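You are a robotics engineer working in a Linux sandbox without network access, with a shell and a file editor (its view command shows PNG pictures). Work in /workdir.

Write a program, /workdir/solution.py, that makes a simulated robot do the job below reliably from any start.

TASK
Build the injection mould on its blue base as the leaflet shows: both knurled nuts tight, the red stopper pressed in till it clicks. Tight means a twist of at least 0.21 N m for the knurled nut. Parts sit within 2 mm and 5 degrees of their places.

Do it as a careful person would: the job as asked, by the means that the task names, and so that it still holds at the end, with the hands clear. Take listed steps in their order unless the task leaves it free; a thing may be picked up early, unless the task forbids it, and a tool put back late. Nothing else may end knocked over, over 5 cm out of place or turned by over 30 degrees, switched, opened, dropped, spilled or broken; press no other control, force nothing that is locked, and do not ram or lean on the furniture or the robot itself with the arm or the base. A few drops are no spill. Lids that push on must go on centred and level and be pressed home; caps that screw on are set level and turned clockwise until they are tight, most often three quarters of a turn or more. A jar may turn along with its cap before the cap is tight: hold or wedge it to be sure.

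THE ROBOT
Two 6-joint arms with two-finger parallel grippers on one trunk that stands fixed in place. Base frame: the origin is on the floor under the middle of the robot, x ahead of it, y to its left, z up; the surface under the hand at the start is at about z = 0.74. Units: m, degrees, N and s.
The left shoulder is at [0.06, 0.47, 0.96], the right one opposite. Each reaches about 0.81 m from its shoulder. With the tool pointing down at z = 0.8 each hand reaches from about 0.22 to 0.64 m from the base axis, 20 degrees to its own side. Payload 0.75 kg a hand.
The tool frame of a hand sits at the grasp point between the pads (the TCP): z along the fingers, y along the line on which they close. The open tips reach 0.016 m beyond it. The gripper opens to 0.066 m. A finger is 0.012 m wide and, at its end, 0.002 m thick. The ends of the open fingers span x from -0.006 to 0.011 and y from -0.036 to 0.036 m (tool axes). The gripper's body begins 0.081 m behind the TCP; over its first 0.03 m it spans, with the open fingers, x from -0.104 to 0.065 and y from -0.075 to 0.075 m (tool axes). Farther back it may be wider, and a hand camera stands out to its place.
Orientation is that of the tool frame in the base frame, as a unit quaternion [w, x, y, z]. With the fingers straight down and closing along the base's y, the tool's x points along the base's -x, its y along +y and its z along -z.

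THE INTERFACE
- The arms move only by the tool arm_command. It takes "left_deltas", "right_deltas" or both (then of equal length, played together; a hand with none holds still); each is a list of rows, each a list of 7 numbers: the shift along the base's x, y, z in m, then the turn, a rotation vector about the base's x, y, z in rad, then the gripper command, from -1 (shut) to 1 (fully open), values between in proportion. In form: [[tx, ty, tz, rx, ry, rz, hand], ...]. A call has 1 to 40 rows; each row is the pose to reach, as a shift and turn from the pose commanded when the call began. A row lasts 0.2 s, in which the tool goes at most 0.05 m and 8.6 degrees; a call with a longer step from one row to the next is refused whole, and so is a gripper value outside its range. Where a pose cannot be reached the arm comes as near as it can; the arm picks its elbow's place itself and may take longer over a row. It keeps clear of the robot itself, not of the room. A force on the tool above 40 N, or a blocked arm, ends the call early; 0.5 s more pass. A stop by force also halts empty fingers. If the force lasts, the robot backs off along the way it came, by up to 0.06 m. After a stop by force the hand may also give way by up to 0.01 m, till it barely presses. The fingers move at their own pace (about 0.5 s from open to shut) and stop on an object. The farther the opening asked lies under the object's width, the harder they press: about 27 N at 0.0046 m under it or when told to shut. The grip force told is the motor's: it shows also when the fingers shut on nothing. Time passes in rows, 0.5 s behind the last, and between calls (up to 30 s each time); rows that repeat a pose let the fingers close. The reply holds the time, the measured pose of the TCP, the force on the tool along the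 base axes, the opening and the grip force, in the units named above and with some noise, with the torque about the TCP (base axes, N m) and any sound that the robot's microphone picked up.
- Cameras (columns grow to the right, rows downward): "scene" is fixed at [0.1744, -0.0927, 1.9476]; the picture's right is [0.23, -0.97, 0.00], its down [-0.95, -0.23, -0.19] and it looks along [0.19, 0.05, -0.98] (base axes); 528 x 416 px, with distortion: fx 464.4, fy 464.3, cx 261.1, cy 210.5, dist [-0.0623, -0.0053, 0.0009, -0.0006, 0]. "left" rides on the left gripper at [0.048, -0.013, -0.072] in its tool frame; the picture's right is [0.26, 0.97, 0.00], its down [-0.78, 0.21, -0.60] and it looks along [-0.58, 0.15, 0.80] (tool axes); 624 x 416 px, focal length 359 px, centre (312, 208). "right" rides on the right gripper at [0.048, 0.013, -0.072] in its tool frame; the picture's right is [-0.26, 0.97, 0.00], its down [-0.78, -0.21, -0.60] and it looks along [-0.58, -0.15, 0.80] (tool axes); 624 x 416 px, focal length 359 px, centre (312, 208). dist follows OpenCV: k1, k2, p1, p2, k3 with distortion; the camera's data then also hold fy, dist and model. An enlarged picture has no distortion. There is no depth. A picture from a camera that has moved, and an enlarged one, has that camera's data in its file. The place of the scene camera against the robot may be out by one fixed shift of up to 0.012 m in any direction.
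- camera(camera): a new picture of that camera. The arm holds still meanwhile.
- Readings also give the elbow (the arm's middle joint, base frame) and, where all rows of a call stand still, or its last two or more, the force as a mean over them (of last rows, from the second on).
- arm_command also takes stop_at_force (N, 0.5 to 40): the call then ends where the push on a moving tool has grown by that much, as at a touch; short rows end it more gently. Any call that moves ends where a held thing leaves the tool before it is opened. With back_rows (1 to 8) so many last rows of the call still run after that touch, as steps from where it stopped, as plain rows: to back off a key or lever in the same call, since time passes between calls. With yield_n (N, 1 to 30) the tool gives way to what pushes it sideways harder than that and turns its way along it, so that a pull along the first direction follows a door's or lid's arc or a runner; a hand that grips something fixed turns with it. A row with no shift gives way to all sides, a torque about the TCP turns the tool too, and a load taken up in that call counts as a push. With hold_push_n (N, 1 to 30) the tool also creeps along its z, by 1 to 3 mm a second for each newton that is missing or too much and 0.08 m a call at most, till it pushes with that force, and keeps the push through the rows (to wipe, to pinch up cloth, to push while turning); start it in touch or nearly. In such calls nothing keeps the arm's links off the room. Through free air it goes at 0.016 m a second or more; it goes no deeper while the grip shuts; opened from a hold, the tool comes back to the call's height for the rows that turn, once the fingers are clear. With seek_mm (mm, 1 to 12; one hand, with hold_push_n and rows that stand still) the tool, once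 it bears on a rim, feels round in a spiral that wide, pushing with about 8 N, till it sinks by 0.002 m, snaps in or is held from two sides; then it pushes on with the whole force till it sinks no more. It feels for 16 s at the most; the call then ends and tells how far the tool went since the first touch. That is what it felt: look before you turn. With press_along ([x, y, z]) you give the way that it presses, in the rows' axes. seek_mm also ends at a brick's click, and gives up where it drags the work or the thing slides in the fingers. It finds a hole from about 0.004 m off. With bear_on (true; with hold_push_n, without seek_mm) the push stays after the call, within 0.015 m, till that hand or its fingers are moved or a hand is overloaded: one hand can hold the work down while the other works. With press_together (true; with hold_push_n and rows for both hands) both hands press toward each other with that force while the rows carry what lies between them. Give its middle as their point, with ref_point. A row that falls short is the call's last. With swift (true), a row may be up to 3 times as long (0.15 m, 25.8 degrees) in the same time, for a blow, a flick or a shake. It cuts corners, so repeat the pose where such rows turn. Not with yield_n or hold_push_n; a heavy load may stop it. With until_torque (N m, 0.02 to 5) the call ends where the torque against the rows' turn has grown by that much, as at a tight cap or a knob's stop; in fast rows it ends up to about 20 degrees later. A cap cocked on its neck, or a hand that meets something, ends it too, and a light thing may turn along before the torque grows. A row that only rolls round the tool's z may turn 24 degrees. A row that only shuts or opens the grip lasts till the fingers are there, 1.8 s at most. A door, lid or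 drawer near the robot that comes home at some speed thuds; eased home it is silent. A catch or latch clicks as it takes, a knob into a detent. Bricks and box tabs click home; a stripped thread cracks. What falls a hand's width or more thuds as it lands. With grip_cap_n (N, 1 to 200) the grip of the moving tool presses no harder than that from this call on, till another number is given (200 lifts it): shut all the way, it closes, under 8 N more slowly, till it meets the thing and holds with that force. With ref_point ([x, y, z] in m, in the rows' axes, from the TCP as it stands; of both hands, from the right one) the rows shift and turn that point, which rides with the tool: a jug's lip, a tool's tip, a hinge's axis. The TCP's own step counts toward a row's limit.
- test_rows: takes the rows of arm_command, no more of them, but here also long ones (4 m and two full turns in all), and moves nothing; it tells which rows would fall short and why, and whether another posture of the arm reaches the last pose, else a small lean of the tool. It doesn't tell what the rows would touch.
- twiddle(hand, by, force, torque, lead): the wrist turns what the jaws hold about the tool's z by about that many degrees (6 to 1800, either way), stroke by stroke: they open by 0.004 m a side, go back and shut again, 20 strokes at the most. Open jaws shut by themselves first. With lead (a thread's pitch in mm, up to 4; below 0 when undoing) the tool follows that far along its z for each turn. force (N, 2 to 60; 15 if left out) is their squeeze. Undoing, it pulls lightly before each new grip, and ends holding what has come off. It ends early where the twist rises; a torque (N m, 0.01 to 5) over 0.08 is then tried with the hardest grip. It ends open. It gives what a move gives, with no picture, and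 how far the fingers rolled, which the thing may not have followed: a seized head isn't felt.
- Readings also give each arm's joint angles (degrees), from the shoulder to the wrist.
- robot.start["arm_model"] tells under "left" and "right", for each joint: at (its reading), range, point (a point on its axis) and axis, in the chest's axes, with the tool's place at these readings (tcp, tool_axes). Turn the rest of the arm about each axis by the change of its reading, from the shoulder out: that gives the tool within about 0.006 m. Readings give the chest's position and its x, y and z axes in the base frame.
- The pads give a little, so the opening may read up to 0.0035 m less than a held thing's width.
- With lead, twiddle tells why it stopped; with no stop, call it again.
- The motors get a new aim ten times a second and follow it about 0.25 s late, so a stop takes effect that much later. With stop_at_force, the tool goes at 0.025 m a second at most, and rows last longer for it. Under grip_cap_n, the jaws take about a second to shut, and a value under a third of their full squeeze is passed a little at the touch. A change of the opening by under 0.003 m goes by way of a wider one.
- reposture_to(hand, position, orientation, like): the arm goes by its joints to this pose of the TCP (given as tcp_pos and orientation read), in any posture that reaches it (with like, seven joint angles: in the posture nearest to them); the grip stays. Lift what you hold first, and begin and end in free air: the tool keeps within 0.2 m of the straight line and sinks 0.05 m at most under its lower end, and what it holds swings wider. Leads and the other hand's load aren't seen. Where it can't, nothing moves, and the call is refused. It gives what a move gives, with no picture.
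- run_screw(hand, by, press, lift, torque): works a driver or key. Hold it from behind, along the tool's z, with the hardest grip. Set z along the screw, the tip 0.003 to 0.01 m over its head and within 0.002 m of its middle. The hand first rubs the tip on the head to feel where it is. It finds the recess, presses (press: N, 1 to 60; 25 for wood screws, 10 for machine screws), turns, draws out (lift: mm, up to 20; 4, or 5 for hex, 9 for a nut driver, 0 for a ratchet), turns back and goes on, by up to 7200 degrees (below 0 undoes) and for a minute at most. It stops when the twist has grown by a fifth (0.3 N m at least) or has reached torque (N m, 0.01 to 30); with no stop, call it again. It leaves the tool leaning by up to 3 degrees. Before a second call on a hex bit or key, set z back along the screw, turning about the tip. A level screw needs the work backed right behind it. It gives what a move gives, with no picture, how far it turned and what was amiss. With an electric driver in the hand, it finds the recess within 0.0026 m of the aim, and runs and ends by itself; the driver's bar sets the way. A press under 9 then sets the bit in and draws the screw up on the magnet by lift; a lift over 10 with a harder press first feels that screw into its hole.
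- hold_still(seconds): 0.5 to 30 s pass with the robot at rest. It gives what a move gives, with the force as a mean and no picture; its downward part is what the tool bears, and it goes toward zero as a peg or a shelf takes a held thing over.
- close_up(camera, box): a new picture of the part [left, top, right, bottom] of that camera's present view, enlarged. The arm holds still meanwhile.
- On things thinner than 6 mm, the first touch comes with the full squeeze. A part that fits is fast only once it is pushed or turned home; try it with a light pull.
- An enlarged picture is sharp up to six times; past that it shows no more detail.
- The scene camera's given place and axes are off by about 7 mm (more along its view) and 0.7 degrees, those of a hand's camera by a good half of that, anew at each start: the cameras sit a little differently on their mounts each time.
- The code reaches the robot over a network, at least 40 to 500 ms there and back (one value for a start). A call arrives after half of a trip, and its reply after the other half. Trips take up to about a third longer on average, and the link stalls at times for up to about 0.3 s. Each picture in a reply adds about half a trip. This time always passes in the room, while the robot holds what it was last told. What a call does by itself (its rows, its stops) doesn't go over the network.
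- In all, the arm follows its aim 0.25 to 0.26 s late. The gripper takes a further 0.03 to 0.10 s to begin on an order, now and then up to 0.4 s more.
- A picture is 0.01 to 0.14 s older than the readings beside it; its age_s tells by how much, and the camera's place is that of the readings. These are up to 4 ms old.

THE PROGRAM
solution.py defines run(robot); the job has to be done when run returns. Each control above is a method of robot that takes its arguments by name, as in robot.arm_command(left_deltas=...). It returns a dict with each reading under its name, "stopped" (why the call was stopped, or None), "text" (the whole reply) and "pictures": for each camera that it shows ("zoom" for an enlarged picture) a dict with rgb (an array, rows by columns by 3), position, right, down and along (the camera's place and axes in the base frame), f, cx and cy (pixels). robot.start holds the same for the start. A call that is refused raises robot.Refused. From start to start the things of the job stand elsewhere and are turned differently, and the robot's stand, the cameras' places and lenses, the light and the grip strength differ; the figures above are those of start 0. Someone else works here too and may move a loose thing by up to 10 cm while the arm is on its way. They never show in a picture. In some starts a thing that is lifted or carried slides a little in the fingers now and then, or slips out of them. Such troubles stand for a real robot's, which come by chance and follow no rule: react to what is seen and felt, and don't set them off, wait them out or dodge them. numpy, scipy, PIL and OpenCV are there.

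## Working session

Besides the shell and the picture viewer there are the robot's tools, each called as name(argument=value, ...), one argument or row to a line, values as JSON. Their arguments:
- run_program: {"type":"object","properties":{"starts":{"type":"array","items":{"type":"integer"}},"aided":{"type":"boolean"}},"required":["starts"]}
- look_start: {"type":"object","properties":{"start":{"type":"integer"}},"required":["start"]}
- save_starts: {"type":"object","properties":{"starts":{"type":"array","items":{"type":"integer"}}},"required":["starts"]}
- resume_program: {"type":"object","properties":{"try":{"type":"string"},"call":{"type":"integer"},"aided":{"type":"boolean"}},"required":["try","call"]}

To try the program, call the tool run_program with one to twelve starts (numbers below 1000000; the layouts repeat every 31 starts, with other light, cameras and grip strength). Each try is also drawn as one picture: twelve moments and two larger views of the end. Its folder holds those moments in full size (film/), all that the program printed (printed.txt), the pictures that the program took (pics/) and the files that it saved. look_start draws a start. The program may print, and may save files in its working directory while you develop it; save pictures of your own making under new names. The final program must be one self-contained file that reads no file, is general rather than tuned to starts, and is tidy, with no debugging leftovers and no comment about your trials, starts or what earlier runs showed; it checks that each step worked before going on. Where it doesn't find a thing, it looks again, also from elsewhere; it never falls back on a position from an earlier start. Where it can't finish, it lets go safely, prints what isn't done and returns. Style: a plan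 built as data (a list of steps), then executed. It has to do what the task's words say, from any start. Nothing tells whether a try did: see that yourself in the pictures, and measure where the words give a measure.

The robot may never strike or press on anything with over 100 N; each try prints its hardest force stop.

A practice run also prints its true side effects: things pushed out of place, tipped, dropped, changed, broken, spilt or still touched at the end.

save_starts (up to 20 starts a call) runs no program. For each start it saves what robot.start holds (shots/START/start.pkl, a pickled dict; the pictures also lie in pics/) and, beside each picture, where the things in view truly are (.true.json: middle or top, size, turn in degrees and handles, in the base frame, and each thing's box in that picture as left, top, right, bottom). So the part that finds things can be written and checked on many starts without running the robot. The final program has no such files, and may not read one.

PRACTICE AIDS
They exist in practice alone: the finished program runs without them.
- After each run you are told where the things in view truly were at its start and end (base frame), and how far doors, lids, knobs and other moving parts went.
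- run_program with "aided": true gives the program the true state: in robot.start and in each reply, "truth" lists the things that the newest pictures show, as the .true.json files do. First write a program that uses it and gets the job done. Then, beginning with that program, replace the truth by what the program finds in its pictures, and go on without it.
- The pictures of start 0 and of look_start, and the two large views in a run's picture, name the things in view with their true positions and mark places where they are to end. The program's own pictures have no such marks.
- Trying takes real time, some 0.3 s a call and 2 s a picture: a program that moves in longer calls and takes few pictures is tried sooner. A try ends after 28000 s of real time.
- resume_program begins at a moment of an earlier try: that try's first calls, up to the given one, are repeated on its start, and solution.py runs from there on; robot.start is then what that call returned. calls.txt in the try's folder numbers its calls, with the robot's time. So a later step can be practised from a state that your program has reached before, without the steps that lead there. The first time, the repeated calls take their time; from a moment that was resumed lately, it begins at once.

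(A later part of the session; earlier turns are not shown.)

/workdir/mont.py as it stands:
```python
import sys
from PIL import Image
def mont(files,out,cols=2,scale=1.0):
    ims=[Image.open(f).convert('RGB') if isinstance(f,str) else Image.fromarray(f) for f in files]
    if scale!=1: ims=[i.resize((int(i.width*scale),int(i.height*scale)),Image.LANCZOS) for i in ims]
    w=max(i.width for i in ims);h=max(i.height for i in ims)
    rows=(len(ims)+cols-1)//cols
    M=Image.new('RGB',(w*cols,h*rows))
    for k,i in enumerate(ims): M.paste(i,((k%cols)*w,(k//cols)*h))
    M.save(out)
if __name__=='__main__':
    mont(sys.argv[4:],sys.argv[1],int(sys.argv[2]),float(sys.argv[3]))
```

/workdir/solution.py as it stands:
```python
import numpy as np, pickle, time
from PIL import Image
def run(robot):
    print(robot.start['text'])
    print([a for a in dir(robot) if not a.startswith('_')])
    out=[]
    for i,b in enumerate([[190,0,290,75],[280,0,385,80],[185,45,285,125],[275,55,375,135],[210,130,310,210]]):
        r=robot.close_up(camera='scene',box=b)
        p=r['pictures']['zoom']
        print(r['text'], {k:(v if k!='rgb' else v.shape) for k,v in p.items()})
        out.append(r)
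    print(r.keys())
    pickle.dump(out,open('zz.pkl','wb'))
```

View /tmp/m.png

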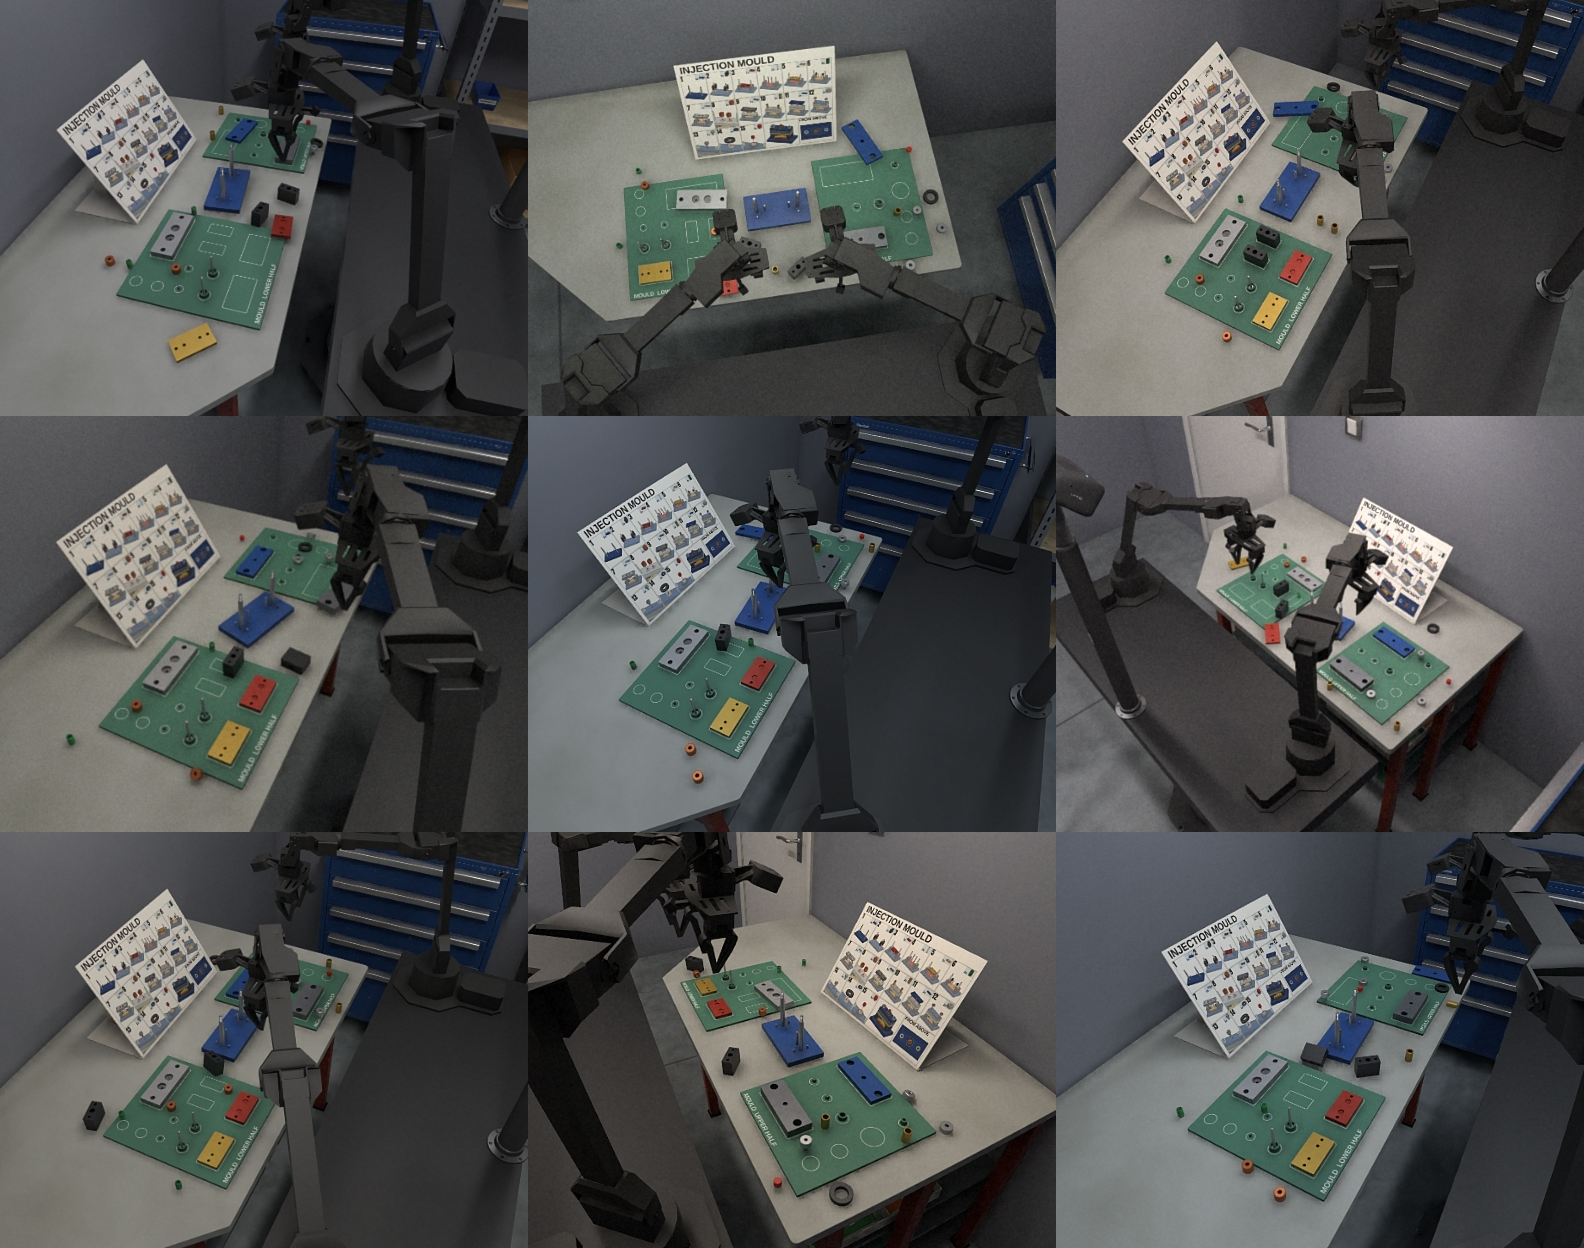

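```bash
cd /workdir; cat > lay.py <<'EOF'
import json,numpy as np,collections,pickle
for s in range(31):
    t=json.load(open(f'shots/{s}/pics/000_scene.true.json'))['things']
    st=pickle.load(open(f'shots/{s}/start.pkl','rb'))
    c=np.array(st['chest position']);A=np.array(st['chest axes'])
    L=c+np.array(st['arm_model']['left']['point'][1]);R=c+np.array(st['arm_model']['right']['point'][1])
    b=np.array(t[0]['centre'])
    far=max(t[1:],key=lambda x:min(np.hypot(*(np.array(x['centre'])-L)[:2]),np.hypot(*(np.array(x['centre'])-R)[:2])))
    fc=np.array(far['centre'])
    print(s,L.round(3),R.round(3),'base d %.3f %.3f'%(np.hypot(*(b-L)[:2]),np.hypot(*(b-R)[:2])),far['name'],'%.3f'%min(np.hypot(*(fc-L)[:2]),np.hypot(*(fc-R)[:2])), np.round(st['left_tcp_pos'],2),np.round(st['right_tcp_pos'],2), st['pictures']['left']['f'])
EOF
python3 lay.py
```

```text
0 [0.06 0.47 0.96] [ 0.06 -0.47  0.96] base d 0.676 0.639 guide bush 0.665 [0.35 0.07 1.01] [ 0.34 -0.24  1.05] 359.1
1 [0.06 0.47 0.96] [ 0.06 -0.47  0.96] base d 0.667 0.646 core insert 0.669 [0.34 0.11 1.01] [ 0.38 -0.23  1.02] 359.1
2 [0.06 0.47 0.96] [ 0.06 -0.47  0.96] base d 0.715 0.667 return spring 0.694 [0.34 0.09 1.01] [ 0.32 -0.15  1.02] 359.1
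3 [0.06 0.47 0.96] [ 0.06 -0.47  0.96] base d 0.672 0.636 return spring 0.696 [0.28 0.07 1.07] [ 0.37 -0.27  1.04] 359.1
4 [0.06 0.47 0.96] [ 0.06 -0.47  0.96] base d 0.769 0.585 return spring 0.702 [0.29 0.05 1.05] [ 0.39 -0.32  1.07] 359.1
5 [0.06 0.47 0.96] [ 0.06 -0.47  0.96] base d 0.694 0.576 return spring 0.659 [0.35 0.03 1.01] [ 0.37 -0.33  1.06] 359.1
6 [0.06 0.47 0.96] [ 0.06 -0.47  0.96] base d 0.696 0.597 core insert 0.661 [0.28 0.06 1.05] [ 0.36 -0.31  1.09] 359.1
7 [0.06 0.47 0.96] [ 0.06 -0.47  0.96] base d 0.766 0.572 spacer block 0.667 [0.35 0.01 1.01] [ 0.45 -0.36  1.05] 359.1
8 [0.06 0.47 0.96] [ 0.06 -0.47  0.96] base d 0.678 0.626 return spring 0.695 [0.28 0.07 1.07] [ 0.29 -0.2   1.12] 359.1
9 [0.06 0.47 0.96] [ 0.06 -0.47  0.96] base d 0.705 0.650 return spring 0.688 [0.27 0.1  1.08] [ 0.31 -0.17  1.07] 359.1
10 [0.06 0.47 0.96] [ 0.06 -0.47  0.96] base d 0.663 0.711 spacer block 0.683 [0.27 0.1  1.08] [ 0.31 -0.16  1.09] 359.1
11 [0.06 0.47 0.96] [ 0.06 -0.47  0.96] base d 0.668 0.649 core insert 0.641 [0.29 0.04 1.06] [ 0.33 -0.26  1.08] 359.1
12 [0.06 0.47 0.96] [ 0.06 -0.47  0.96] base d 0.649 0.639 core plate 0.599 [0.35 0.06 1.01] [ 0.37 -0.2   1.05] 359.1
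13 [0.06 0.47 0.96] [ 0.06 -0.47  0.96] base d 0.680 0.635 top plate 0.643 [0.28 0.07 1.07] [ 0.41 -0.23  1.01] 359.1
14 [0.06 0.47 0.96] [ 0.06 -0.47  0.96] base d 0.607 0.693 guide bush 0.683 [0.27 0.11 1.07] [ 0.33 -0.11  1.01] 359.1
15 [0.06 0.47 0.96] [ 0.06 -0.47  0.96] base d 0.590 0.613 return spring 0.628 [0.32 0.14 1.06] [ 0.28 -0.09  1.07] 359.1
16 [0.06 0.47 0.96] [ 0.06 -0.47  0.96] base d 0.656 0.704 guide bush 0.731 [0.34 0.1  1.01] [ 0.32 -0.14  1.01] 359.1
17 [0.06 0.47 0.96] [ 0.06 -0.47  0.96] base d 0.714 0.504 return spring 0.617 [0.29 0.   1.01] [ 0.37 -0.34  1.11] 359.1
18 [0.06 0.47 0.96] [ 0.06 -0.47  0.96] base d 0.663 0.698 top plate 0.692 [0.28 0.05 1.06] [ 0.3  -0.19  1.12] 359.1
19 [0.06 0.47 0.96] [ 0.06 -0.47  0.96] base d 0.726 0.635 core insert 0.718 [0.35 0.07 1.01] [ 0.31 -0.16  1.08] 359.1
20 [0.06 0.47 0.96] [ 0.06 -0.47  0.96] base d 0.750 0.639 core insert 0.703 [0.29 0.03 1.08] [ 0.31 -0.28  1.14] 359.1
21 [0.06 0.47 0.96] [ 0.06 -0.47  0.96] base d 0.614 0.622 return spring 0.621 [0.27 0.12 1.07] [ 0.33 -0.13  1.01] 359.1
22 [0.06 0.47 0.96] [ 0.06 -0.47  0.96] base d 0.656 0.615 return spring 0.636 [0.28 0.09 1.06] [ 0.3  -0.18  1.1 ] 359.1
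23 [0.06 0.47 0.96] [ 0.06 -0.47  0.96] base d 0.672 0.545 core insert 0.607 [0.28 0.07 1.07] [ 0.39 -0.3   1.08] 359.1
24 [0.06 0.47 0.96] [ 0.06 -0.47  0.96] base d 0.589 0.716 top plate 0.623 [0.31 0.17 1.07] [ 0.34 -0.1   1.05] 359.1
25 [0.06 0.47 0.96] [ 0.06 -0.47  0.96] base d 0.678 0.593 spacer block 0.686 [0.35 0.04 1.01] [ 0.35 -0.23  1.08] 359.1
26 [0.06 0.47 0.96] [ 0.06 -0.47  0.96] base d 0.667 0.687 top plate 0.644 [0.27 0.1  1.08] [ 0.36 -0.22  1.04] 359.1
27 [0.06 0.47 0.96] [ 0.06 -0.47  0.96] base d 0.649 0.671 return spring 0.705 [0.28 0.08 1.05] [ 0.37 -0.2   1.02] 359.1
28 [0.06 0.47 0.96] [ 0.06 -0.47  0.96] base d 0.632 0.755 top plate 0.676 [0.33 0.13 1.01] [ 0.33 -0.14  1.04] 359.1
29 [0.06 0.47 0.96] [ 0.06 -0.47  0.96] base d 0.592 0.690 guide bush 0.675 [0.26 0.12 1.09] [ 0.37 -0.19  1.01] 359.1
30 [0.06 0.47 0.96] [ 0.06 -0.47  0.96] base d 0.674 0.706 core insert 0.670 [0.28 0.08 1.08] [ 0.31 -0.17  1.06] 359.1
```

View /workdir/runs/003_start0/film.png

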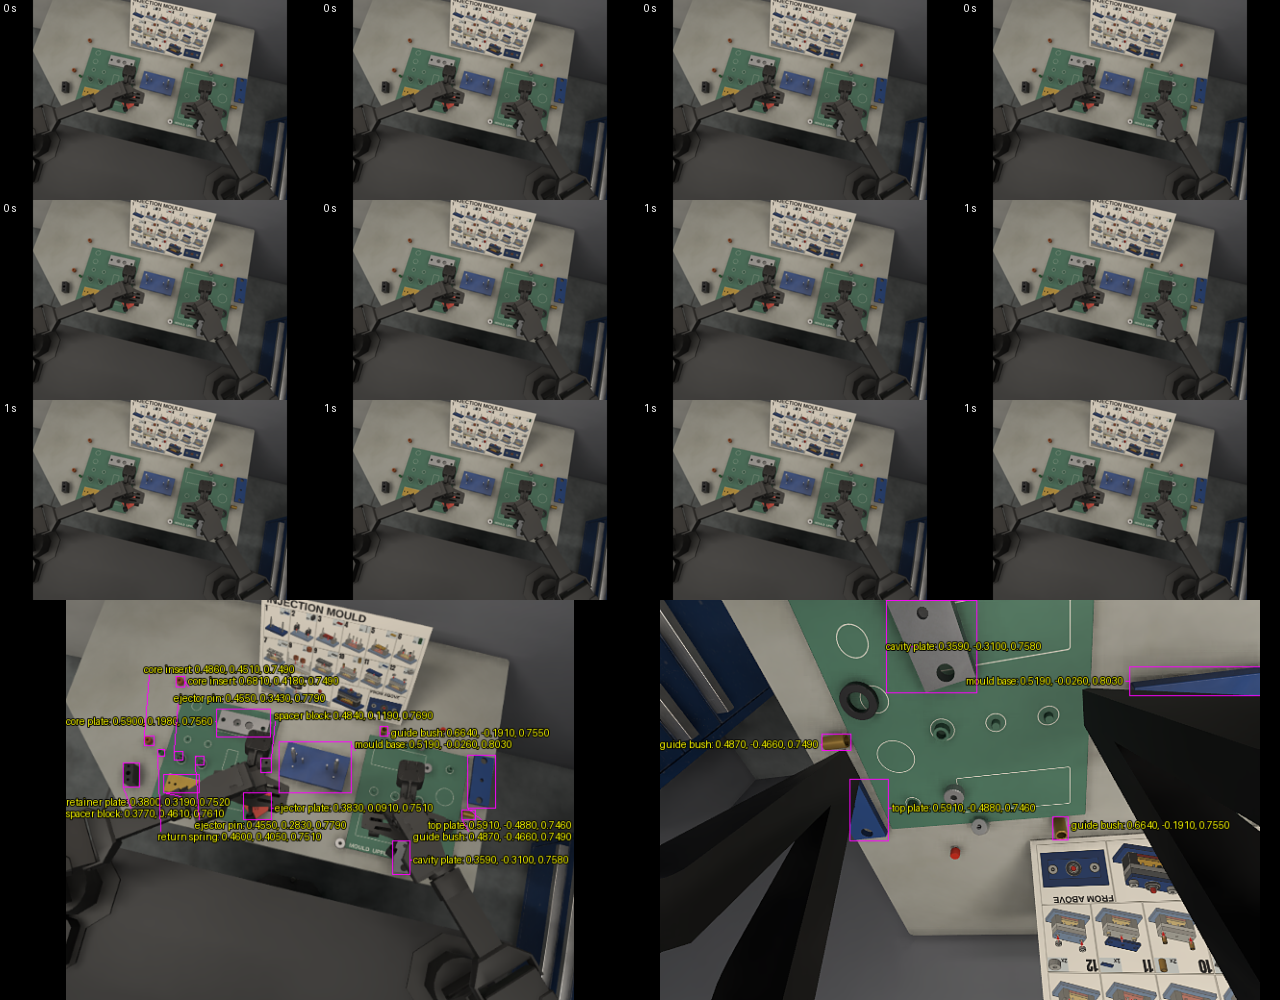

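```bash
mkdir -p /workdir/dev; cd /workdir; cat > dev/x0.py <<'EOF'
import numpy as np, pickle, time
from scipy.spatial.transform import Rotation as Rot
def Rz(d): return Rot.from_euler('z',d,degrees=True).as_matrix()
def Ry(d): return Rot.from_euler('y',d,degrees=True).as_matrix()
def Rx(d): return Rot.from_euler('x',d,degrees=True).as_matrix()
DOWN=np.diag([-1.,1,-1])
def ori(yaw,tilt=0): return Rz(yaw)@Ry(-tilt)@DOWN
def q2R(q): return Rot.from_quat([q[1],q[2],q[3],q[0]]).as_matrix()
LOG=[]
class Arm:
    def __init__(s,robot,h):
        s.r=robot;s.h=h;s.last=robot.start
        s.p=np.array(robot.start[h+'_tcp_pos']);s.R=q2R(robot.start[h+'_orientation']);s.g=1
    def mp(s): return np.array(s.last[s.h+'_tcp_pos'])
    def mR(s): return q2R(s.last[s.h+'_orientation'])
    def go(s,p=None,R=None,g=None,hold=0,step=0.04,quiet=False,**kw):
        p=s.p if p is None else np.array(p,float);R=s.R if R is None else R;g=s.g if g is None else g
        d=p-s.p;rv=Rot.from_matrix(R@s.R.T).as_rotvec()
        n=int(max(1,np.ceil(np.linalg.norm(d)/step),np.ceil(np.degrees(np.linalg.norm(rv))/8)))
        rows=[list(d*k/n)+list(rv*k/n)+[g] for k in range(1,n+1)];rows+=[rows[-1]]*hold
        t=time.time()
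        r=s.r.arm_command(**{s.h+'_deltas':[[float(x) for x in a] for a in rows]},**kw)
        s.last=r;s.p=p;s.R=R;s.g=g
        LOG.append(('go',s.h,p,R,r))
        if not quiet: print(s.h[0],'t%.1f'%r['time_s'],'cmd',p.round(4),'err',((s.mp()-p)*1000).round(1),np.degrees(Rot.from_matrix(s.mR()@R.T).as_rotvec()).round(1),'F',r[s.h+'_ft_force'],'w',r[s.h+'_grip_width'],r['stopped'] or '',list(r.get('pictures',{})) or '','%.1fs'%(time.time()-t))
        return r
    def pic(s,box=None):
        t=time.time()
        r=s.r.camera(camera=s.h) if box is None else s.r.close_up(camera=s.h,box=box)
        LOG.append(('pic',s.h,s.last,r))
        return r
def save(): pickle.dump(LOG,open('log.pkl','wb'))
EOF
cat dev/x0.py > solution.py; cat >> solution.py <<'EOF'
def run(robot):
    L=Arm(robot,'left');R=Arm(robot,'right')
    r=L.go([0.36,0.25,0.95],ori(0,-15));print(r['text']);print([k for k in r if 'left' not in k and 'right' not in k])
    t=time.time();r=L.pic();print(time.time()-t,r['text'],list(r))
    L.go(hold=3)
    for i in range(4): L.go(L.p+[0.001,0,0])
    for i in range(6): L.go(L.p+[-0.001,0,0])
    R.go([0.45,-0.1,0.93],ori(45,0));R.pic()
    print(robot.test_rows(right_deltas=[[0.01*k,0.01*k,0,0,0,0,1] for k in range(1,8)])['text'])
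    R.go([0.49,-0.06,0.90],ori(45,10));R.pic()
    R.go([0.49,-0.15,0.86],ori(80,10),g=-1);R.pic()
    R.go([0.49,-0.135,0.79]);R.pic()
    R.go([0.49,-0.135,0.768]);R.pic()
    for k in range(6): R.go(R.p+[0,0.008,0])
    R.pic()
    R.go(R.p+[0,-0.03,0.01])
    R.go([0.45,-0.15,0.93],ori(45,0));R.pic()
    save()
EOF
```

```text
(no output)
```

run_program(
  starts=[0],
  aided=true,
)

```text
start 0: the program ran to its end; ended at 25 s after 34 calls; force stops 1, the hardest at 40 N; side effects: none; picture: runs/004_start0/film.png
truly, at the start (base frame, m): mould base middle [0.519, -0.026, 0.803], turned -92.0 degrees; ejector plate middle [0.383, 0.091, 0.751], turned 140.0 degrees; retainer plate middle [0.38, 0.319, 0.752], turned -90.0 degrees; core plate middle [0.59, 0.198, 0.756], turned -90.0 degrees; cavity plate middle [0.359, -0.31, 0.758], turned 9.0 degrees; top plate middle [0.591, -0.488, 0.746], turned -178.0 degrees; spacer block middle [0.484, 0.119, 0.769], turned -163.0 degrees; ejector pin middle [0.455, 0.343, 0.779], turned -90.0 degrees; return spring middle [0.531, 0.155, 0.759], turned -46.0 degrees; core insert middle [0.486, 0.451, 0.749], turned -25.0 degrees; guide bush middle [0.487, -0.466, 0.749], turned 179.0 degrees; spacer block middle [0.377, 0.461, 0.761], turned 106.0 degrees; ejector pin middle [0.455, 0.283, 0.779], turned -90.0 degrees; return spring middle [0.46, 0.405, 0.751], turned -112.0 degrees; core insert middle [0.681, 0.418, 0.749], turned -166.0 degrees; guide bush middle [0.664, -0.191, 0.755], turned 69.0 degrees
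truly, at the end (base frame, m): mould base middle [0.523, -0.021, 0.803], turned -90.0 degrees; ejector plate middle [0.383, 0.091, 0.751], turned 140.0 degrees; retainer plate middle [0.38, 0.319, 0.752], turned -90.0 degrees; core plate middle [0.59, 0.198, 0.756], turned -90.0 degrees; cavity plate middle [0.359, -0.311, 0.758], turned 9.0 degrees; top plate middle [0.591, -0.488, 0.746], turned -178.0 degrees; spacer block middle [0.484, 0.119, 0.769], turned -163.0 degrees; ejector pin middle [0.455, 0.343, 0.779], turned -90.0 degrees; return spring middle [0.531, 0.155, 0.759], turned -46.0 degrees; core insert middle [0.486, 0.451, 0.749], turned -25.0 degrees; guide bush middle [0.487, -0.466, 0.749], turned 179.0 degrees; spacer block middle [0.377, 0.461, 0.761], turned 106.0 degrees; ejector pin middle [0.455, 0.283, 0.779], turned -90.0 degrees; return spring middle [0.46, 0.405, 0.751], turned -112.0 degrees; core insert middle [0.681, 0.418, 0.749], turned -166.0 degrees; guide bush middle [0.664, -0.191, 0.755], turned 69.0 degrees
0.364 0.25  0.95 ] err [-5.2  1.1  2.3] [-0.3  0.4  0. ] F [-3.0, 1.2, -0.7] w 0.0661   1.1s
l t6.9 cmd [0.363 0.25  0.95 ] err [-4.   1.   2.4] [-0.3  0.4  0. ] F [-0.4, 0.0, -0.6] w 0.0661   0.8s
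l t7.7 cmd [0.362 0.25  0.95 ] err [-2.8  1.   2.4] [-0.3  0.3  0. ] F [0.7, -0.4, -0.7] w 0.0661   0.8s
l t8.5 cmd [0.361 0.25  0.95 ] err [-1.5  0.6  2.2] [-0.5  0.2  0.1] F [1.2, -1.3, 0.2] w 0.0661   0.8s
l t9.3 cmd [0.36 0.25 0.95] err [-0.5  0.7  2.3] [-0.5  0.2  0.1] F [2.1, -1.5, 0.3] w 0.0661   0.7s
l t10.1 cmd [0.359 0.25  0.95 ] err [0.5 0.7 1.8] [-0.4  0.2  0.2] F [4.2, -2.0, -0.4] w 0.0661   0.7s
l t10.8 cmd [0.358 0.25  0.95 ] err [1.1 1.1 1.5] [-0.4  0.3  0.2] F [3.3, -1.4, 0.1] w 0.0661   0.7s
r t12.6 cmd [ 0.45 -0.1   0.93] err [-3.5 -4.5 -4.7] [ 0.1  0.9 -0.8] F [-5.0, -4.9, -1.0] w 0.0661   2.0s
right hand would fall short: row 4, 5, 6, 7 (row 4: the arm is stretched; short by 0.012 m and 0.0 degrees; no clear posture reaches the last pose from here; it does with the tool turned by [21.0, -21.0, 0.0] degrees about the base axes)
r t13.7 cmd [ 0.49 -0.06  0.9 ] err [-2.5 -4.4 -6.8] [-0.3  1.3 -0.4] F [-6.8, -6.1, -1.1] w 0.0661   1.3s
r t15.4 cmd [ 0.49 -0.15  0.86] err [ -3.5   0.3 -13.7] [-0.3  2.2 -0.3] F [6.6, 4.2, -0.8] w 0.0   1.8s
r t16.5 cmd [ 0.49  -0.135  0.79 ] err [-2.7 -1.4  0.9] [ 0.5  1.2 -0.2] F [0.8, 0.1, 1.6] w 0.0   1.1s
r t17.4 cmd [ 0.49  -0.135  0.768] err [-2.3 -1.  -0.1] [ 0.6  1.1 -0.2] F [0.8, 0.7, 2.1] w 0.0   1.0s
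r t18.3 cmd [ 0.49  -0.127  0.768] err [-6.2 -4.9 -5. ] [0.2 1.7 0.2] F [-5.5, -3.3, 0.8] w 0.0   0.9s
r t19.1 cmd [ 0.49  -0.119  0.768] err [-6.2 -6.  -5.3] [0.2 1.7 0.2] F [-6.0, -4.5, 0.7] w 0.0   0.9s
r t19.8 cmd [ 0.49  -0.111  0.768] err [ -4.9 -12.5  -4.9] [-0.3  2.3  0.1] F [-9.6, -10.3, 5.7] w 0.0   1.0s
r t20.6 cmd [ 0.49  -0.103  0.768] err [ -5.2 -20.1  -5. ] [-1.2  3.2  0.1] F [-17.4, -16.9, 10.9] w 0.0   1.5s
r t21.4 cmd [ 0.49  -0.095  0.768] err [ -2.6 -26.4  -5.3] [-1.9  3.5 -0.3] F [-20.2, -22.5, 15.0] w 0.0   1.5s
r t22.5 cmd [ 0.49  -0.087  0.768] err [  3.  -33.2  -4.8] [-2.2  3.4 -1. ] F [2.4, 1.3, -0.4] w 0.0 stopped in row 1 (right hand): the force on the tool passed its limit at 40 N (the readings are from after the stop); the commanded pose is now the measured one  1.8s
r t23.4 cmd [ 0.49  -0.117  0.778] err [ -0.7 -29.8 -13.4] [-2.6  4.1 -0.9] F [7.5, 5.6, -3.4] w 0.0   1.1s
r t24.9 cmd [ 0.45 -0.15  0.93] err [  3.5 -31.1 -12.7] [-1.3  4.9 -1. ] F [0.2, -0.7, -2.1] w 0.0   2.7s
```

```bash
cd /workdir; head -c 2500 runs/004_start0/printed.txt; ls runs/004_start0/pics/*.png; python3 mont.py /tmp/m.png 3 0.85 $(ls runs/004_start0/pics/*right.png | tail -6)
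```

```text
l t1.6 cmd [0.36 0.25 0.95] err [-2.  -1.1  1.5] [-0.1  0.3  0.4] F [4.9, -3.4, -0.1] w 0.0661   1.9s
time_s: 1.6
left_tcp_pos: [0.358, 0.2489, 0.9515]
left_orientation: [-0.133, -0.003, 0.991, -0.001]
left_ft_force: [4.9, -3.4, -0.1]
left_moment: [-0.01, 0.04, 0.03]
left_grip_width: 0.0661
left_grasp_force: 0.0
left_joint angles: [32.1, 13.7, 0.0, 94.3, 8.3, 85.0, 30.7]
left_elbow: [0.1689, 0.4011, 1.237]
right_tcp_pos: [0.3398, -0.2422, 1.0506]
right_orientation: [-0.009, -0.002, 1.0, -0.005]
right_ft_force: [0.3, -0.4, -0.5]
right_moment: [0.0, -0.03, -0.05]
right_grip_width: 0.0661
right_grasp_force: 0.1
right_joint angles: [39.1, 1.1, 0.0, 90.6, 0.1, 89.6, 38.8]
right_elbow: [0.111, -0.429, 1.259]
left joints allow a turn about the tool's z of: [200.0, -140.0]
chest position: [0.0001, 0.0, 0.9599]
chest axes: [[1.0, 0.0, 0.0], [0.0, 1.0, 0.0], [0.0, 0.0, 1.0]]
['stopped', 'text', 'time_s', 'chest position', 'chest axes', 'truth', 'pictures']
0.9198007583618164 taken ['stopped', 'text', 'taken', 'truth', 'pictures']
l t3.1 cmd [0.36 0.25 0.95] err [-2.7 -1.2  1.7] [-0.2  0.4  0.3] F [5.4, -3.7, 0.2] w 0.0661   1.5s
l t3.8 cmd [0.361 0.25  0.95 ] err [-3.7 -1.1  1.7] [-0.2  0.4  0.3] F [2.5, -1.6, -0.4] w 0.0661   0.8s
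l t4.6 cmd [0.362 0.25  0.95 ] err [-4.3 -0.5  1.8] [-0.3  0.4  0. ] F [1.2, -0.7, -1.3] w 0.0661   0.7s
l t5.4 cmd [0.363 0.25  0.95 ] err [-4.8  0.6  2. ] [-0.3  0.5  0.2] F [-2.3, 0.4, -0.8] w 0.0661   0.7s
l t6.2 cmd [0.364 0.25  0.95 ] err [-5.2  1.1  2.3] [-0.3  0.4  0. ] F [-3.0, 1.2, -0.7] w 0.0661   1.1s
l t6.9 cmd [0.363 0.25  0.95 ] err [-4.   1.   2.4] [-0.3  0.4  0. ] F [-0.4, 0.0, -0.6] w 0.0661   0.8s
l t7.7 cmd [0.362 0.25  0.95 ] err [-2.8  1.   2.4] [-0.3  0.3  0. ] F [0.7, -0.4, -0.7] w 0.0661   0.8s
l t8.5 cmd [0.361 0.25  0.95 ] err [-1.5  0.6  2.2] [-0.5  0.2  0.1] F [1.2, -1.3, 0.2] w 0.0661   0.8s
l t9.3 cmd [0.36 0.25 0.95] err [-0.5  0.7  2.3] [-0.5  0.2  0.1] F [2.1, -1.5, 0.3] w 0.0661   0.7s
l t10.1 cmd [0.359 0.25  0.95 ] err [0.5 0.7 1.8] [-0.4  0.2  0.2] F [4.2, -2.0, -0.4] w 0.0661   0.7s
l t10.8 cmd [0.358 0.25  0.95 ] err [1.1 1.1 1.5] [-0.4  0.3  0.2] F [3.3, -1.4, 0.1] w 0.0661   0.7s
r t12.6 cmd [ 0.45 -0.1   0.93] err [-3.5 -4.5 -4.7] [ 0.1  0.9 -0.8] F [-5.0, -4.9, -1.0] w 0.0661   2.0s
right hand would fall short: row 4, 5, 6, 7 (row 4: the arm is stretched; short by 0.012 m and 0.0 degrees; no clear posture reaches the last pose from here; it does with the tool turned by [21.0, -21.0, 0.0] degreesruns/004_start0/pics/000_left.png
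runs/004_start0/pics/000_right.png
runs/004_start0/pics/000_scene.png
runs/004_start0/pics/002_left.png
runs/004_start0/pics/017_right.png
runs/004_start0/pics/020_right.png
runs/004_start0/pics/022_right.png
runs/004_start0/pics/025_right.png
runs/004_start0/pics/027_right.png
runs/004_start0/pics/035_right.png
runs/004_start0/pics/038_right.png
```

View /tmp/m.png

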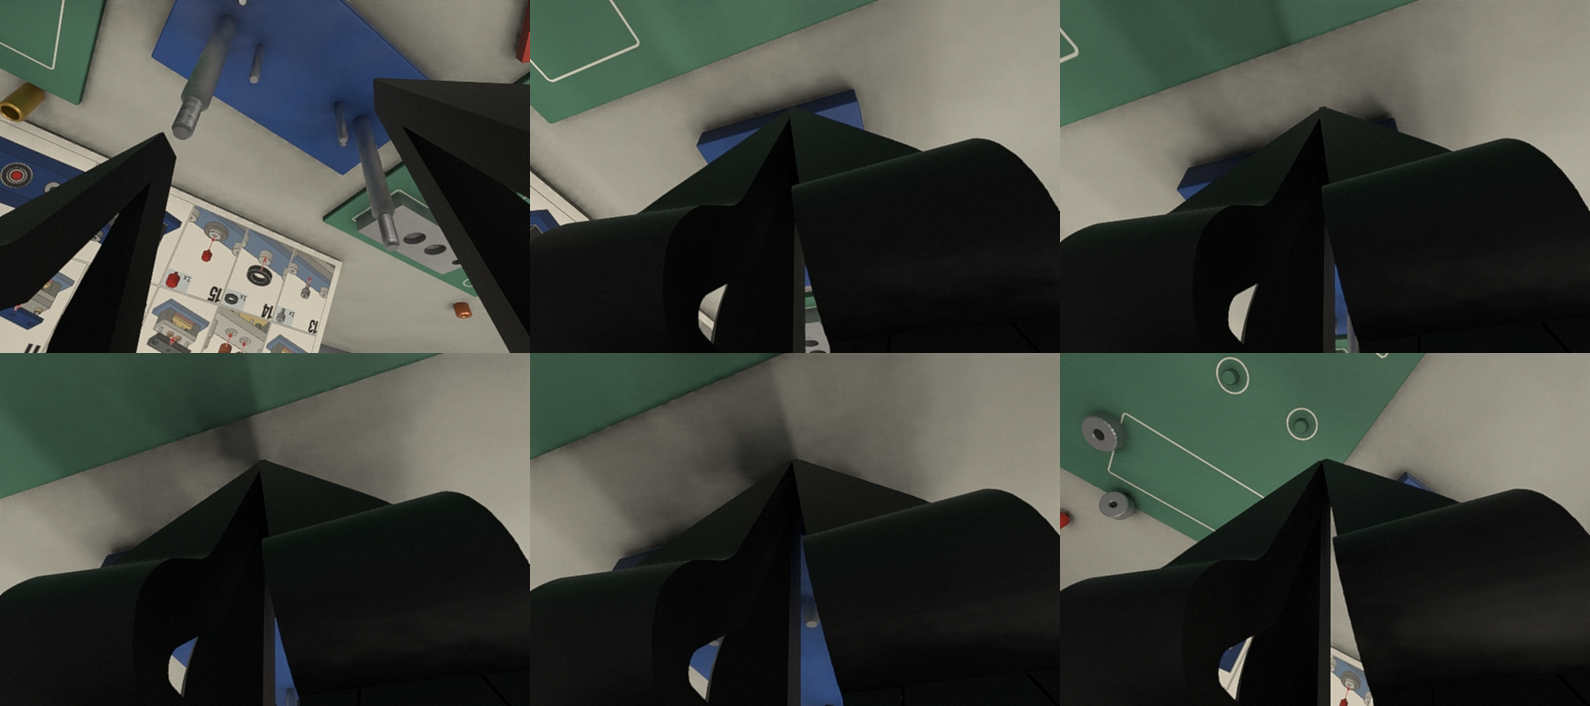

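```bash
cd /workdir; cat > dev/kin0.py <<'EOF'
import numpy as np,pickle
from scipy.spatial.transform import Rotation as Rot
def rx(a): c,s=np.cos(a),np.sin(a); return np.array([[1,0,0],[0,c,-s],[0,s,c]])
def ry(a): c,s=np.cos(a),np.sin(a); return np.array([[c,0,s],[0,1,0],[-s,0,c]])
def rz(a): c,s=np.cos(a),np.sin(a); return np.array([[c,-s,0],[s,c,0],[0,0,1]])
def fk(h,j):
    sg=-1 if h=='left' else 1
    q=np.radians([sg*j[0],j[1],j[3],sg*j[4],j[5],sg*j[6]])
    R=rz(q[0])@ry(q[1]);p=np.array([0.06,-sg*0.47,0.96])+R@[0.06,0,0.3]
    R=R@ry(q[2]);p=p+R@[0,0,0.3]
    R=R@rz(q[3])@ry(q[4])@rz(q[5]);p=p+R@[0,0,0.1998]
    return p,R
if __name__=='__main__':
  for s in range(4):
    st=pickle.load(open(f'shots/{s}/start.pkl','rb'))
    for h in('left','right'):
        m=st['arm_model'][h];p,R=fk(h,m['at'])
        print(((p-np.array(m['tcp'])-st['chest position'])*1000).round(2),np.abs(R-np.array(m['tool_axes']).T).max().round(4),((p-st[h+'_tcp_pos'])*1000).round(2),end=' ')
        c=st['pictures'][h];print((R.T@(c['position']-p)*1000).round(1),(R.T@np.array([c['right'],c['down'],c['along']]).T).T.round(4).tolist())
EOF
python3 dev/kin0.py
cat dev/x0.py > solution.py; cat >> solution.py <<'EOF'
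def run(robot):
    t0=time.time()
    L=Arm(robot,'left');R=Arm(robot,'right')
    T={t['name']:np.array(t['centre']) for t in robot.start['truth']} if isinstance(robot.start['truth'],list) else None
    o=T['core plate']-[0.595,0.2,0.756]
    LOG.append(('start',robot.start))
    for A,sg,yc in((L,1,0.25),(R,-1,-0.29)):
        for x,y,z,yaw,tl in[(0.30,-0.08,1.05,0,-10),(0.30,0.1,1.05,0,-10),(0.42,0.1,1.02,0,-15),(0.42,-0.05,1.02,0,-15),(0.38,0,0.92,0,0),(0.42,0.08,0.92,-45,0),(0.45,0.1,0.92,-90,0),(0.40,-0.08,0.92,45,0),(0.45,-0.08,0.92,90,0),(0.36,0,0.90,0,20),(0.52,0,0.88,0,0)]:
            A.go(o+[x,yc+sg*y,z],ori(sg*yaw,tl),hold=1,quiet=True);A.pic()
        A.go([0.3,sg*0.3,1.05],ori(0,0),quiet=True)
    save();print(t0,time.time())
EOF
```

```text
[ 0.04 -0.28 -0.19] 0.0008 [ 0.04 -0.18 -0.39] [ 49.4 -12.  -71.6] [[0.2571, 0.9664, -0.0002], [-0.7749, 0.2061, -0.5975], [-0.5774, 0.1538, 0.8019]]
[0.15 0.29 0.07] 0.0008 [ 0.35  0.39 -0.13] [ 48.8  12.7 -73. ] [[-0.2562, 0.9666, -0.0004], [-0.7753, -0.2058, -0.5972], [-0.5773, -0.1527, 0.802]]
[ 0.09 -0.47 -0.24] 0.0009 [-0.11 -0.37 -0.24] [ 49.2 -12.2 -71.8] [[0.2558, 0.9668, 0.0003], [-0.7748, 0.2052, -0.598], [-0.5781, 0.1528, 0.8015]]
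[ 0.34  0.14 -0.16] 0.0008 [ 0.24  0.34 -0.26] [ 48.6  12.5 -72.5] [[-0.2581, 0.9661, -0.0003], [-0.7745, -0.2071, -0.5978], [-0.5775, -0.1542, 0.8018]]
[ 0.03 -0.35 -0.18] 0.0008 [ 0.23 -0.45 -0.28] [ 49.3 -11.8 -71.5] [[0.2567, 0.9665, -0.0001], [-0.7753, 0.2058, -0.5971], [-0.577, 0.1533, 0.8022]]
[ 0.16  0.26 -0.17] 0.0009 [ 0.26  0.16 -0.27] [ 48.7  12.7 -73.3] [[-0.257, 0.9664, -0.0008], [-0.7753, -0.2066, -0.597], [-0.5771, -0.1528, 0.8023]]
[-0.06 -0.26 -0.19] 0.0009 [-0.16 -0.26  0.01] [ 47.4 -13.1 -71.6] [[0.2567, 0.9666, 0.0001], [-0.7748, 0.2057, -0.5978], [-0.5778, 0.1533, 0.8016]]
[ 0.21  0.28 -0.05] 0.0008 [0.21 0.18 0.05] [ 48.6  12.5 -73.1] [[-0.2572, 0.9663, -0.0009], [-0.7743, -0.2067, -0.598], [-0.5781, -0.1531, 0.8015]]
```

run_program(
  starts=[0,4,8],
  aided=true,
)

```text
start 0: the program ran to its end; ended at 52 s after 46 calls; force stops 0; side effects: none; picture: runs/005_start0/film.png
truly, at the start (base frame, m): mould base middle [0.519, -0.026, 0.803], turned -92.0 degrees; ejector plate middle [0.383, 0.091, 0.751], turned 140.0 degrees; retainer plate middle [0.38, 0.319, 0.752], turned -90.0 degrees; core plate middle [0.59, 0.198, 0.756], turned -90.0 degrees; cavity plate middle [0.359, -0.31, 0.758], turned 9.0 degrees; top plate middle [0.591, -0.488, 0.746], turned -178.0 degrees; spacer block middle [0.484, 0.119, 0.769], turned -163.0 degrees; ejector pin middle [0.455, 0.343, 0.779], turned -90.0 degrees; return spring middle [0.531, 0.155, 0.759], turned -46.0 degrees; core insert middle [0.486, 0.451, 0.749], turned -25.0 degrees; guide bush middle [0.487, -0.466, 0.749], turned 179.0 degrees; spacer block middle [0.377, 0.461, 0.761], turned 106.0 degrees; ejector pin middle [0.455, 0.283, 0.779],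 turned -90.0 degrees; return spring middle [0.46, 0.405, 0.751], turned -112.0 degrees; core insert middle [0.681, 0.418, 0.749], turned -166.0 degrees; guide bush middle [0.664, -0.191, 0.755], turned 69.0 degrees
truly, at the end (base frame, m): mould base middle [0.519, -0.026, 0.803], turned -92.0 degrees; ejector plate middle [0.383, 0.091, 0.751], turned 140.0 degrees; retainer plate middle [0.38, 0.319, 0.752], turned -90.0 degrees; core plate middle [0.59, 0.198, 0.756], turned -90.0 degrees; cavity plate middle [0.359, -0.31, 0.758], turned 9.0 degrees; top plate middle [0.591, -0.488, 0.746], turned -178.0 degrees; spacer block middle [0.484, 0.119, 0.769], turned -163.0 degrees; ejector pin middle [0.455, 0.343, 0.779], turned -90.0 degrees; return spring middle [0.531, 0.155, 0.759], turned -46.0 degrees; core insert middle [0.486, 0.451, 0.749], turned -25.0 degrees; guide bush middle [0.487, -0.466, 0.749], turned 179.0 degrees; spacer block middle [0.377, 0.461, 0.761], turned 106.0 degrees; ejector pin middle [0.455, 0.283, 0.779], turned -90.0 degrees; return spring middle [0.46, 0.405, 0.751], turned -112.0 degrees; core insert middle [0.681, 0.418, 0.749], turned -166.0 degrees; guide bush middle [0.664, -0.191, 0.755], turned 69.0 degrees
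1797976086.6556447 1797976151.5169508

start 4: the program ran to its end; ended at 65 s after 46 calls; force stops 0; side effects: none; picture: runs/005_start4/film.png
truly, at the start (base frame, m): mould base middle [0.538, -0.133, 0.803], turned -106.0 degrees; ejector plate middle [0.435, 0.085, 0.753], turned -90.0 degrees; retainer plate middle [0.435, 0.22, 0.752], turned -90.0 degrees; core plate middle [0.645, 0.1, 0.756], turned -90.0 degrees; cavity plate middle [0.373, -0.305, 0.758], turned 74.0 degrees; top plate middle [0.645, -0.35, 0.754], turned -90.0 degrees; spacer block middle [0.516, 0.04, 0.769], turned 180.0 degrees; ejector pin middle [0.51, 0.245, 0.779], turned -90.0 degrees; return spring middle [0.726, 0.347, 0.751], turned -105.0 degrees; core insert middle [0.459, 0.306, 0.752], turned 97.0 degrees; guide bush middle [0.384, -0.568, 0.749], turned 0.0 degrees; spacer block middle [0.395, -0.036, 0.753], turned 82.0 degrees; ejector pin middle [0.51, 0.185, 0.779], turned -90.0 degrees; return spring middle [0.589, 0.009, 0.759], turned 104.0 degrees; core insert middle [0.65, 0.226, 0.757], turned -68.0 degrees; guide bush middle [0.341, -0.476, 0.755], turned 64.0 degrees
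truly, at the end (base frame, m): mould base middle [0.538, -0.133, 0.803], turned -106.0 degrees; ejector plate middle [0.435, 0.085, 0.753], turned -90.0 degrees; retainer plate middle [0.435, 0.22, 0.752], turned -90.0 degrees; core plate middle [0.645, 0.1, 0.756], turned -90.0 degrees; cavity plate middle [0.373, -0.305, 0.758], turned 74.0 degrees; top plate middle [0.645, -0.35, 0.754], turned -90.0 degrees; spacer block middle [0.516, 0.04, 0.769], turned 180.0 degrees; ejector pin middle [0.51, 0.245, 0.779], turned -90.0 degrees; return spring middle [0.726, 0.347, 0.751], turned -105.0 degrees; core insert middle [0.459, 0.306, 0.752], turned 97.0 degrees; guide bush middle [0.384, -0.568, 0.749], turned 0.0 degrees; spacer block middle [0.395, -0.036, 0.753], turned 82.0 degrees; ejector pin middle [0.51, 0.185, 0.779], turned -90.0 degrees; core insert middle [0.65, 0.226, 0.757], turned -68.0 degrees; guide bush middle [0.341, -0.476, 0.755], turned 64.0 degrees; sprue bush middle [0.448, -0.434, 0.764], turned 32.0 degrees
1797976086.6176808 1797976165.3218784

start 8: the program ran to its end; ended at 64 s after 46 calls; force stops 0; side effects: none; picture: runs/005_start8/film.png
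truly, at the start (base frame, m): mould base middle [0.511, -0.036, 0.803], turned -92.0 degrees; ejector plate middle [0.385, 0.185, 0.753], turned -90.0 degrees; retainer plate middle [0.385, 0.32, 0.752], turned -90.0 degrees; core plate middle [0.555, 0.177, 0.756], turned -83.0 degrees; cavity plate middle [0.39, -0.25, 0.758], turned -90.0 degrees; top plate middle [0.595, -0.25, 0.754], turned -90.0 degrees; spacer block middle [0.39, 0.465, 0.761], turned 34.0 degrees; ejector pin middle [0.46, 0.345, 0.779], turned -90.0 degrees; return spring middle [0.74, 0.328, 0.751], turned -100.0 degrees; core insert middle [0.49, 0.109, 0.757], turned 152.0 degrees; guide bush middle [0.445, -0.328, 0.763], turned 134.0 degrees; spacer block middle [0.334, -0.061, 0.761], turned 141.0 degrees; ejector pin middle [0.46, 0.285, 0.779], turned -90.0 degrees; return spring middle [0.636, 0.308, 0.759], turned 150.0 degrees; core insert middle [0.381, 0.416, 0.75], turned -4.0 degrees; guide bush middle [0.575, -0.433, 0.763], turned -10.0 degrees
truly, at the end (base frame, m): mould base middle [0.511, -0.036, 0.803], turned -92.0 degrees; ejector plate middle [0.385, 0.185, 0.753], turned -90.0 degrees; retainer plate middle [0.385, 0.32, 0.752], turned -90.0 degrees; core plate middle [0.555, 0.177, 0.756], turned -83.0 degrees; cavity plate middle [0.39, -0.25, 0.758], turned -90.0 degrees; top plate middle [0.595, -0.25, 0.754], turned -90.0 degrees; spacer block middle [0.39, 0.465, 0.761], turned 34.0 degrees; ejector pin middle [0.46, 0.345, 0.779], turned -90.0 degrees; return spring middle [0.74, 0.328, 0.751], turned -100.0 degrees; core insert middle [0.49, 0.109, 0.757], turned 152.0 degrees; guide bush middle [0.445, -0.328, 0.763], turned 134.0 degrees; spacer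 block middle [0.334, -0.061, 0.761], turned 141.0 degrees; ejector pin middle [0.46, 0.285, 0.779], turned -90.0 degrees; return spring middle [0.636, 0.308, 0.759], turned 150.0 degrees; core insert middle [0.381, 0.416, 0.75], turned -4.0 degrees; guide bush middle [0.575, -0.433, 0.763], turned -10.0 degrees
1797976089.1106799 1797976167.3816497
```

```bash
cd /workdir; ls runs/005_start0/pics/*.png | xargs -n1 basename | tr '\n' ' '; P=runs/005_start0/pics; python3 mont.py /tmp/m.png 3 0.85 $P/{002,004,006,012,020,022}_left.png $P/{025,029,035}_right.png
```

```text
000_left.png 000_right.png 000_scene.png 002_left.png 004_left.png 006_left.png 009_left.png 011_left.png 013_left.png 016_left.png 018_left.png 021_left.png 023_left.png 026_left.png 029_right.png 032_right.png 034_right.png 036_right.png 038_right.png 041_right.png 043_right.png 046_right.png 048_right.png 051_right.png 053_right.png Traceback (most recent call last):
  File "/workdir/mont.py", line 12, in <module>
    mont(sys.argv[4:],sys.argv[1],int(sys.argv[2]),float(sys.argv[3]))
    ~~~~^^^^^^^^^^^^^^^^^^^^^^^^^^^^^^^^^^^^^^^^^^^^^^^^^^^^^^^^^^^^^^
  File "/workdir/mont.py", line 4, in mont
    ims=[Image.open(f).convert('RGB') if isinstance(f,str) else Image.fromarray(f) for f in files]
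         ~~~~~~~~~~^^^
    fp = builtins.open(filename, "rb")
FileNotFoundError: [Errno 2] No such file or directory: 'runs/005_start0/pics/012_left.png'
```

View /tmp/m.png

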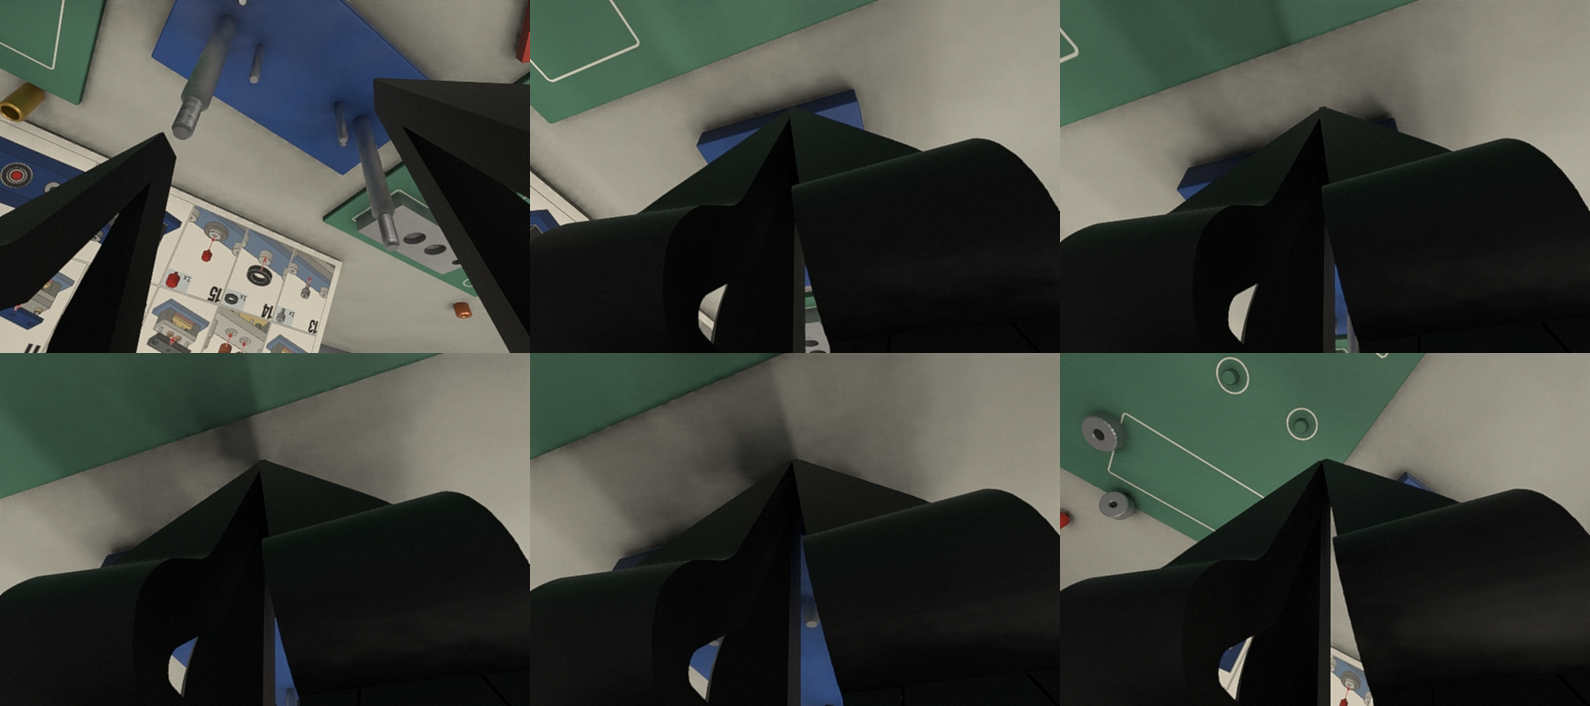

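```bash
cd /workdir; P=runs/005_start0/pics; rm /tmp/m.png; python3 mont.py /tmp/m.png 3 0.85 $P/{002,004,006,013,023,026}_left.png $P/{032,038,053}_right.png
```

```text
(no output)
```

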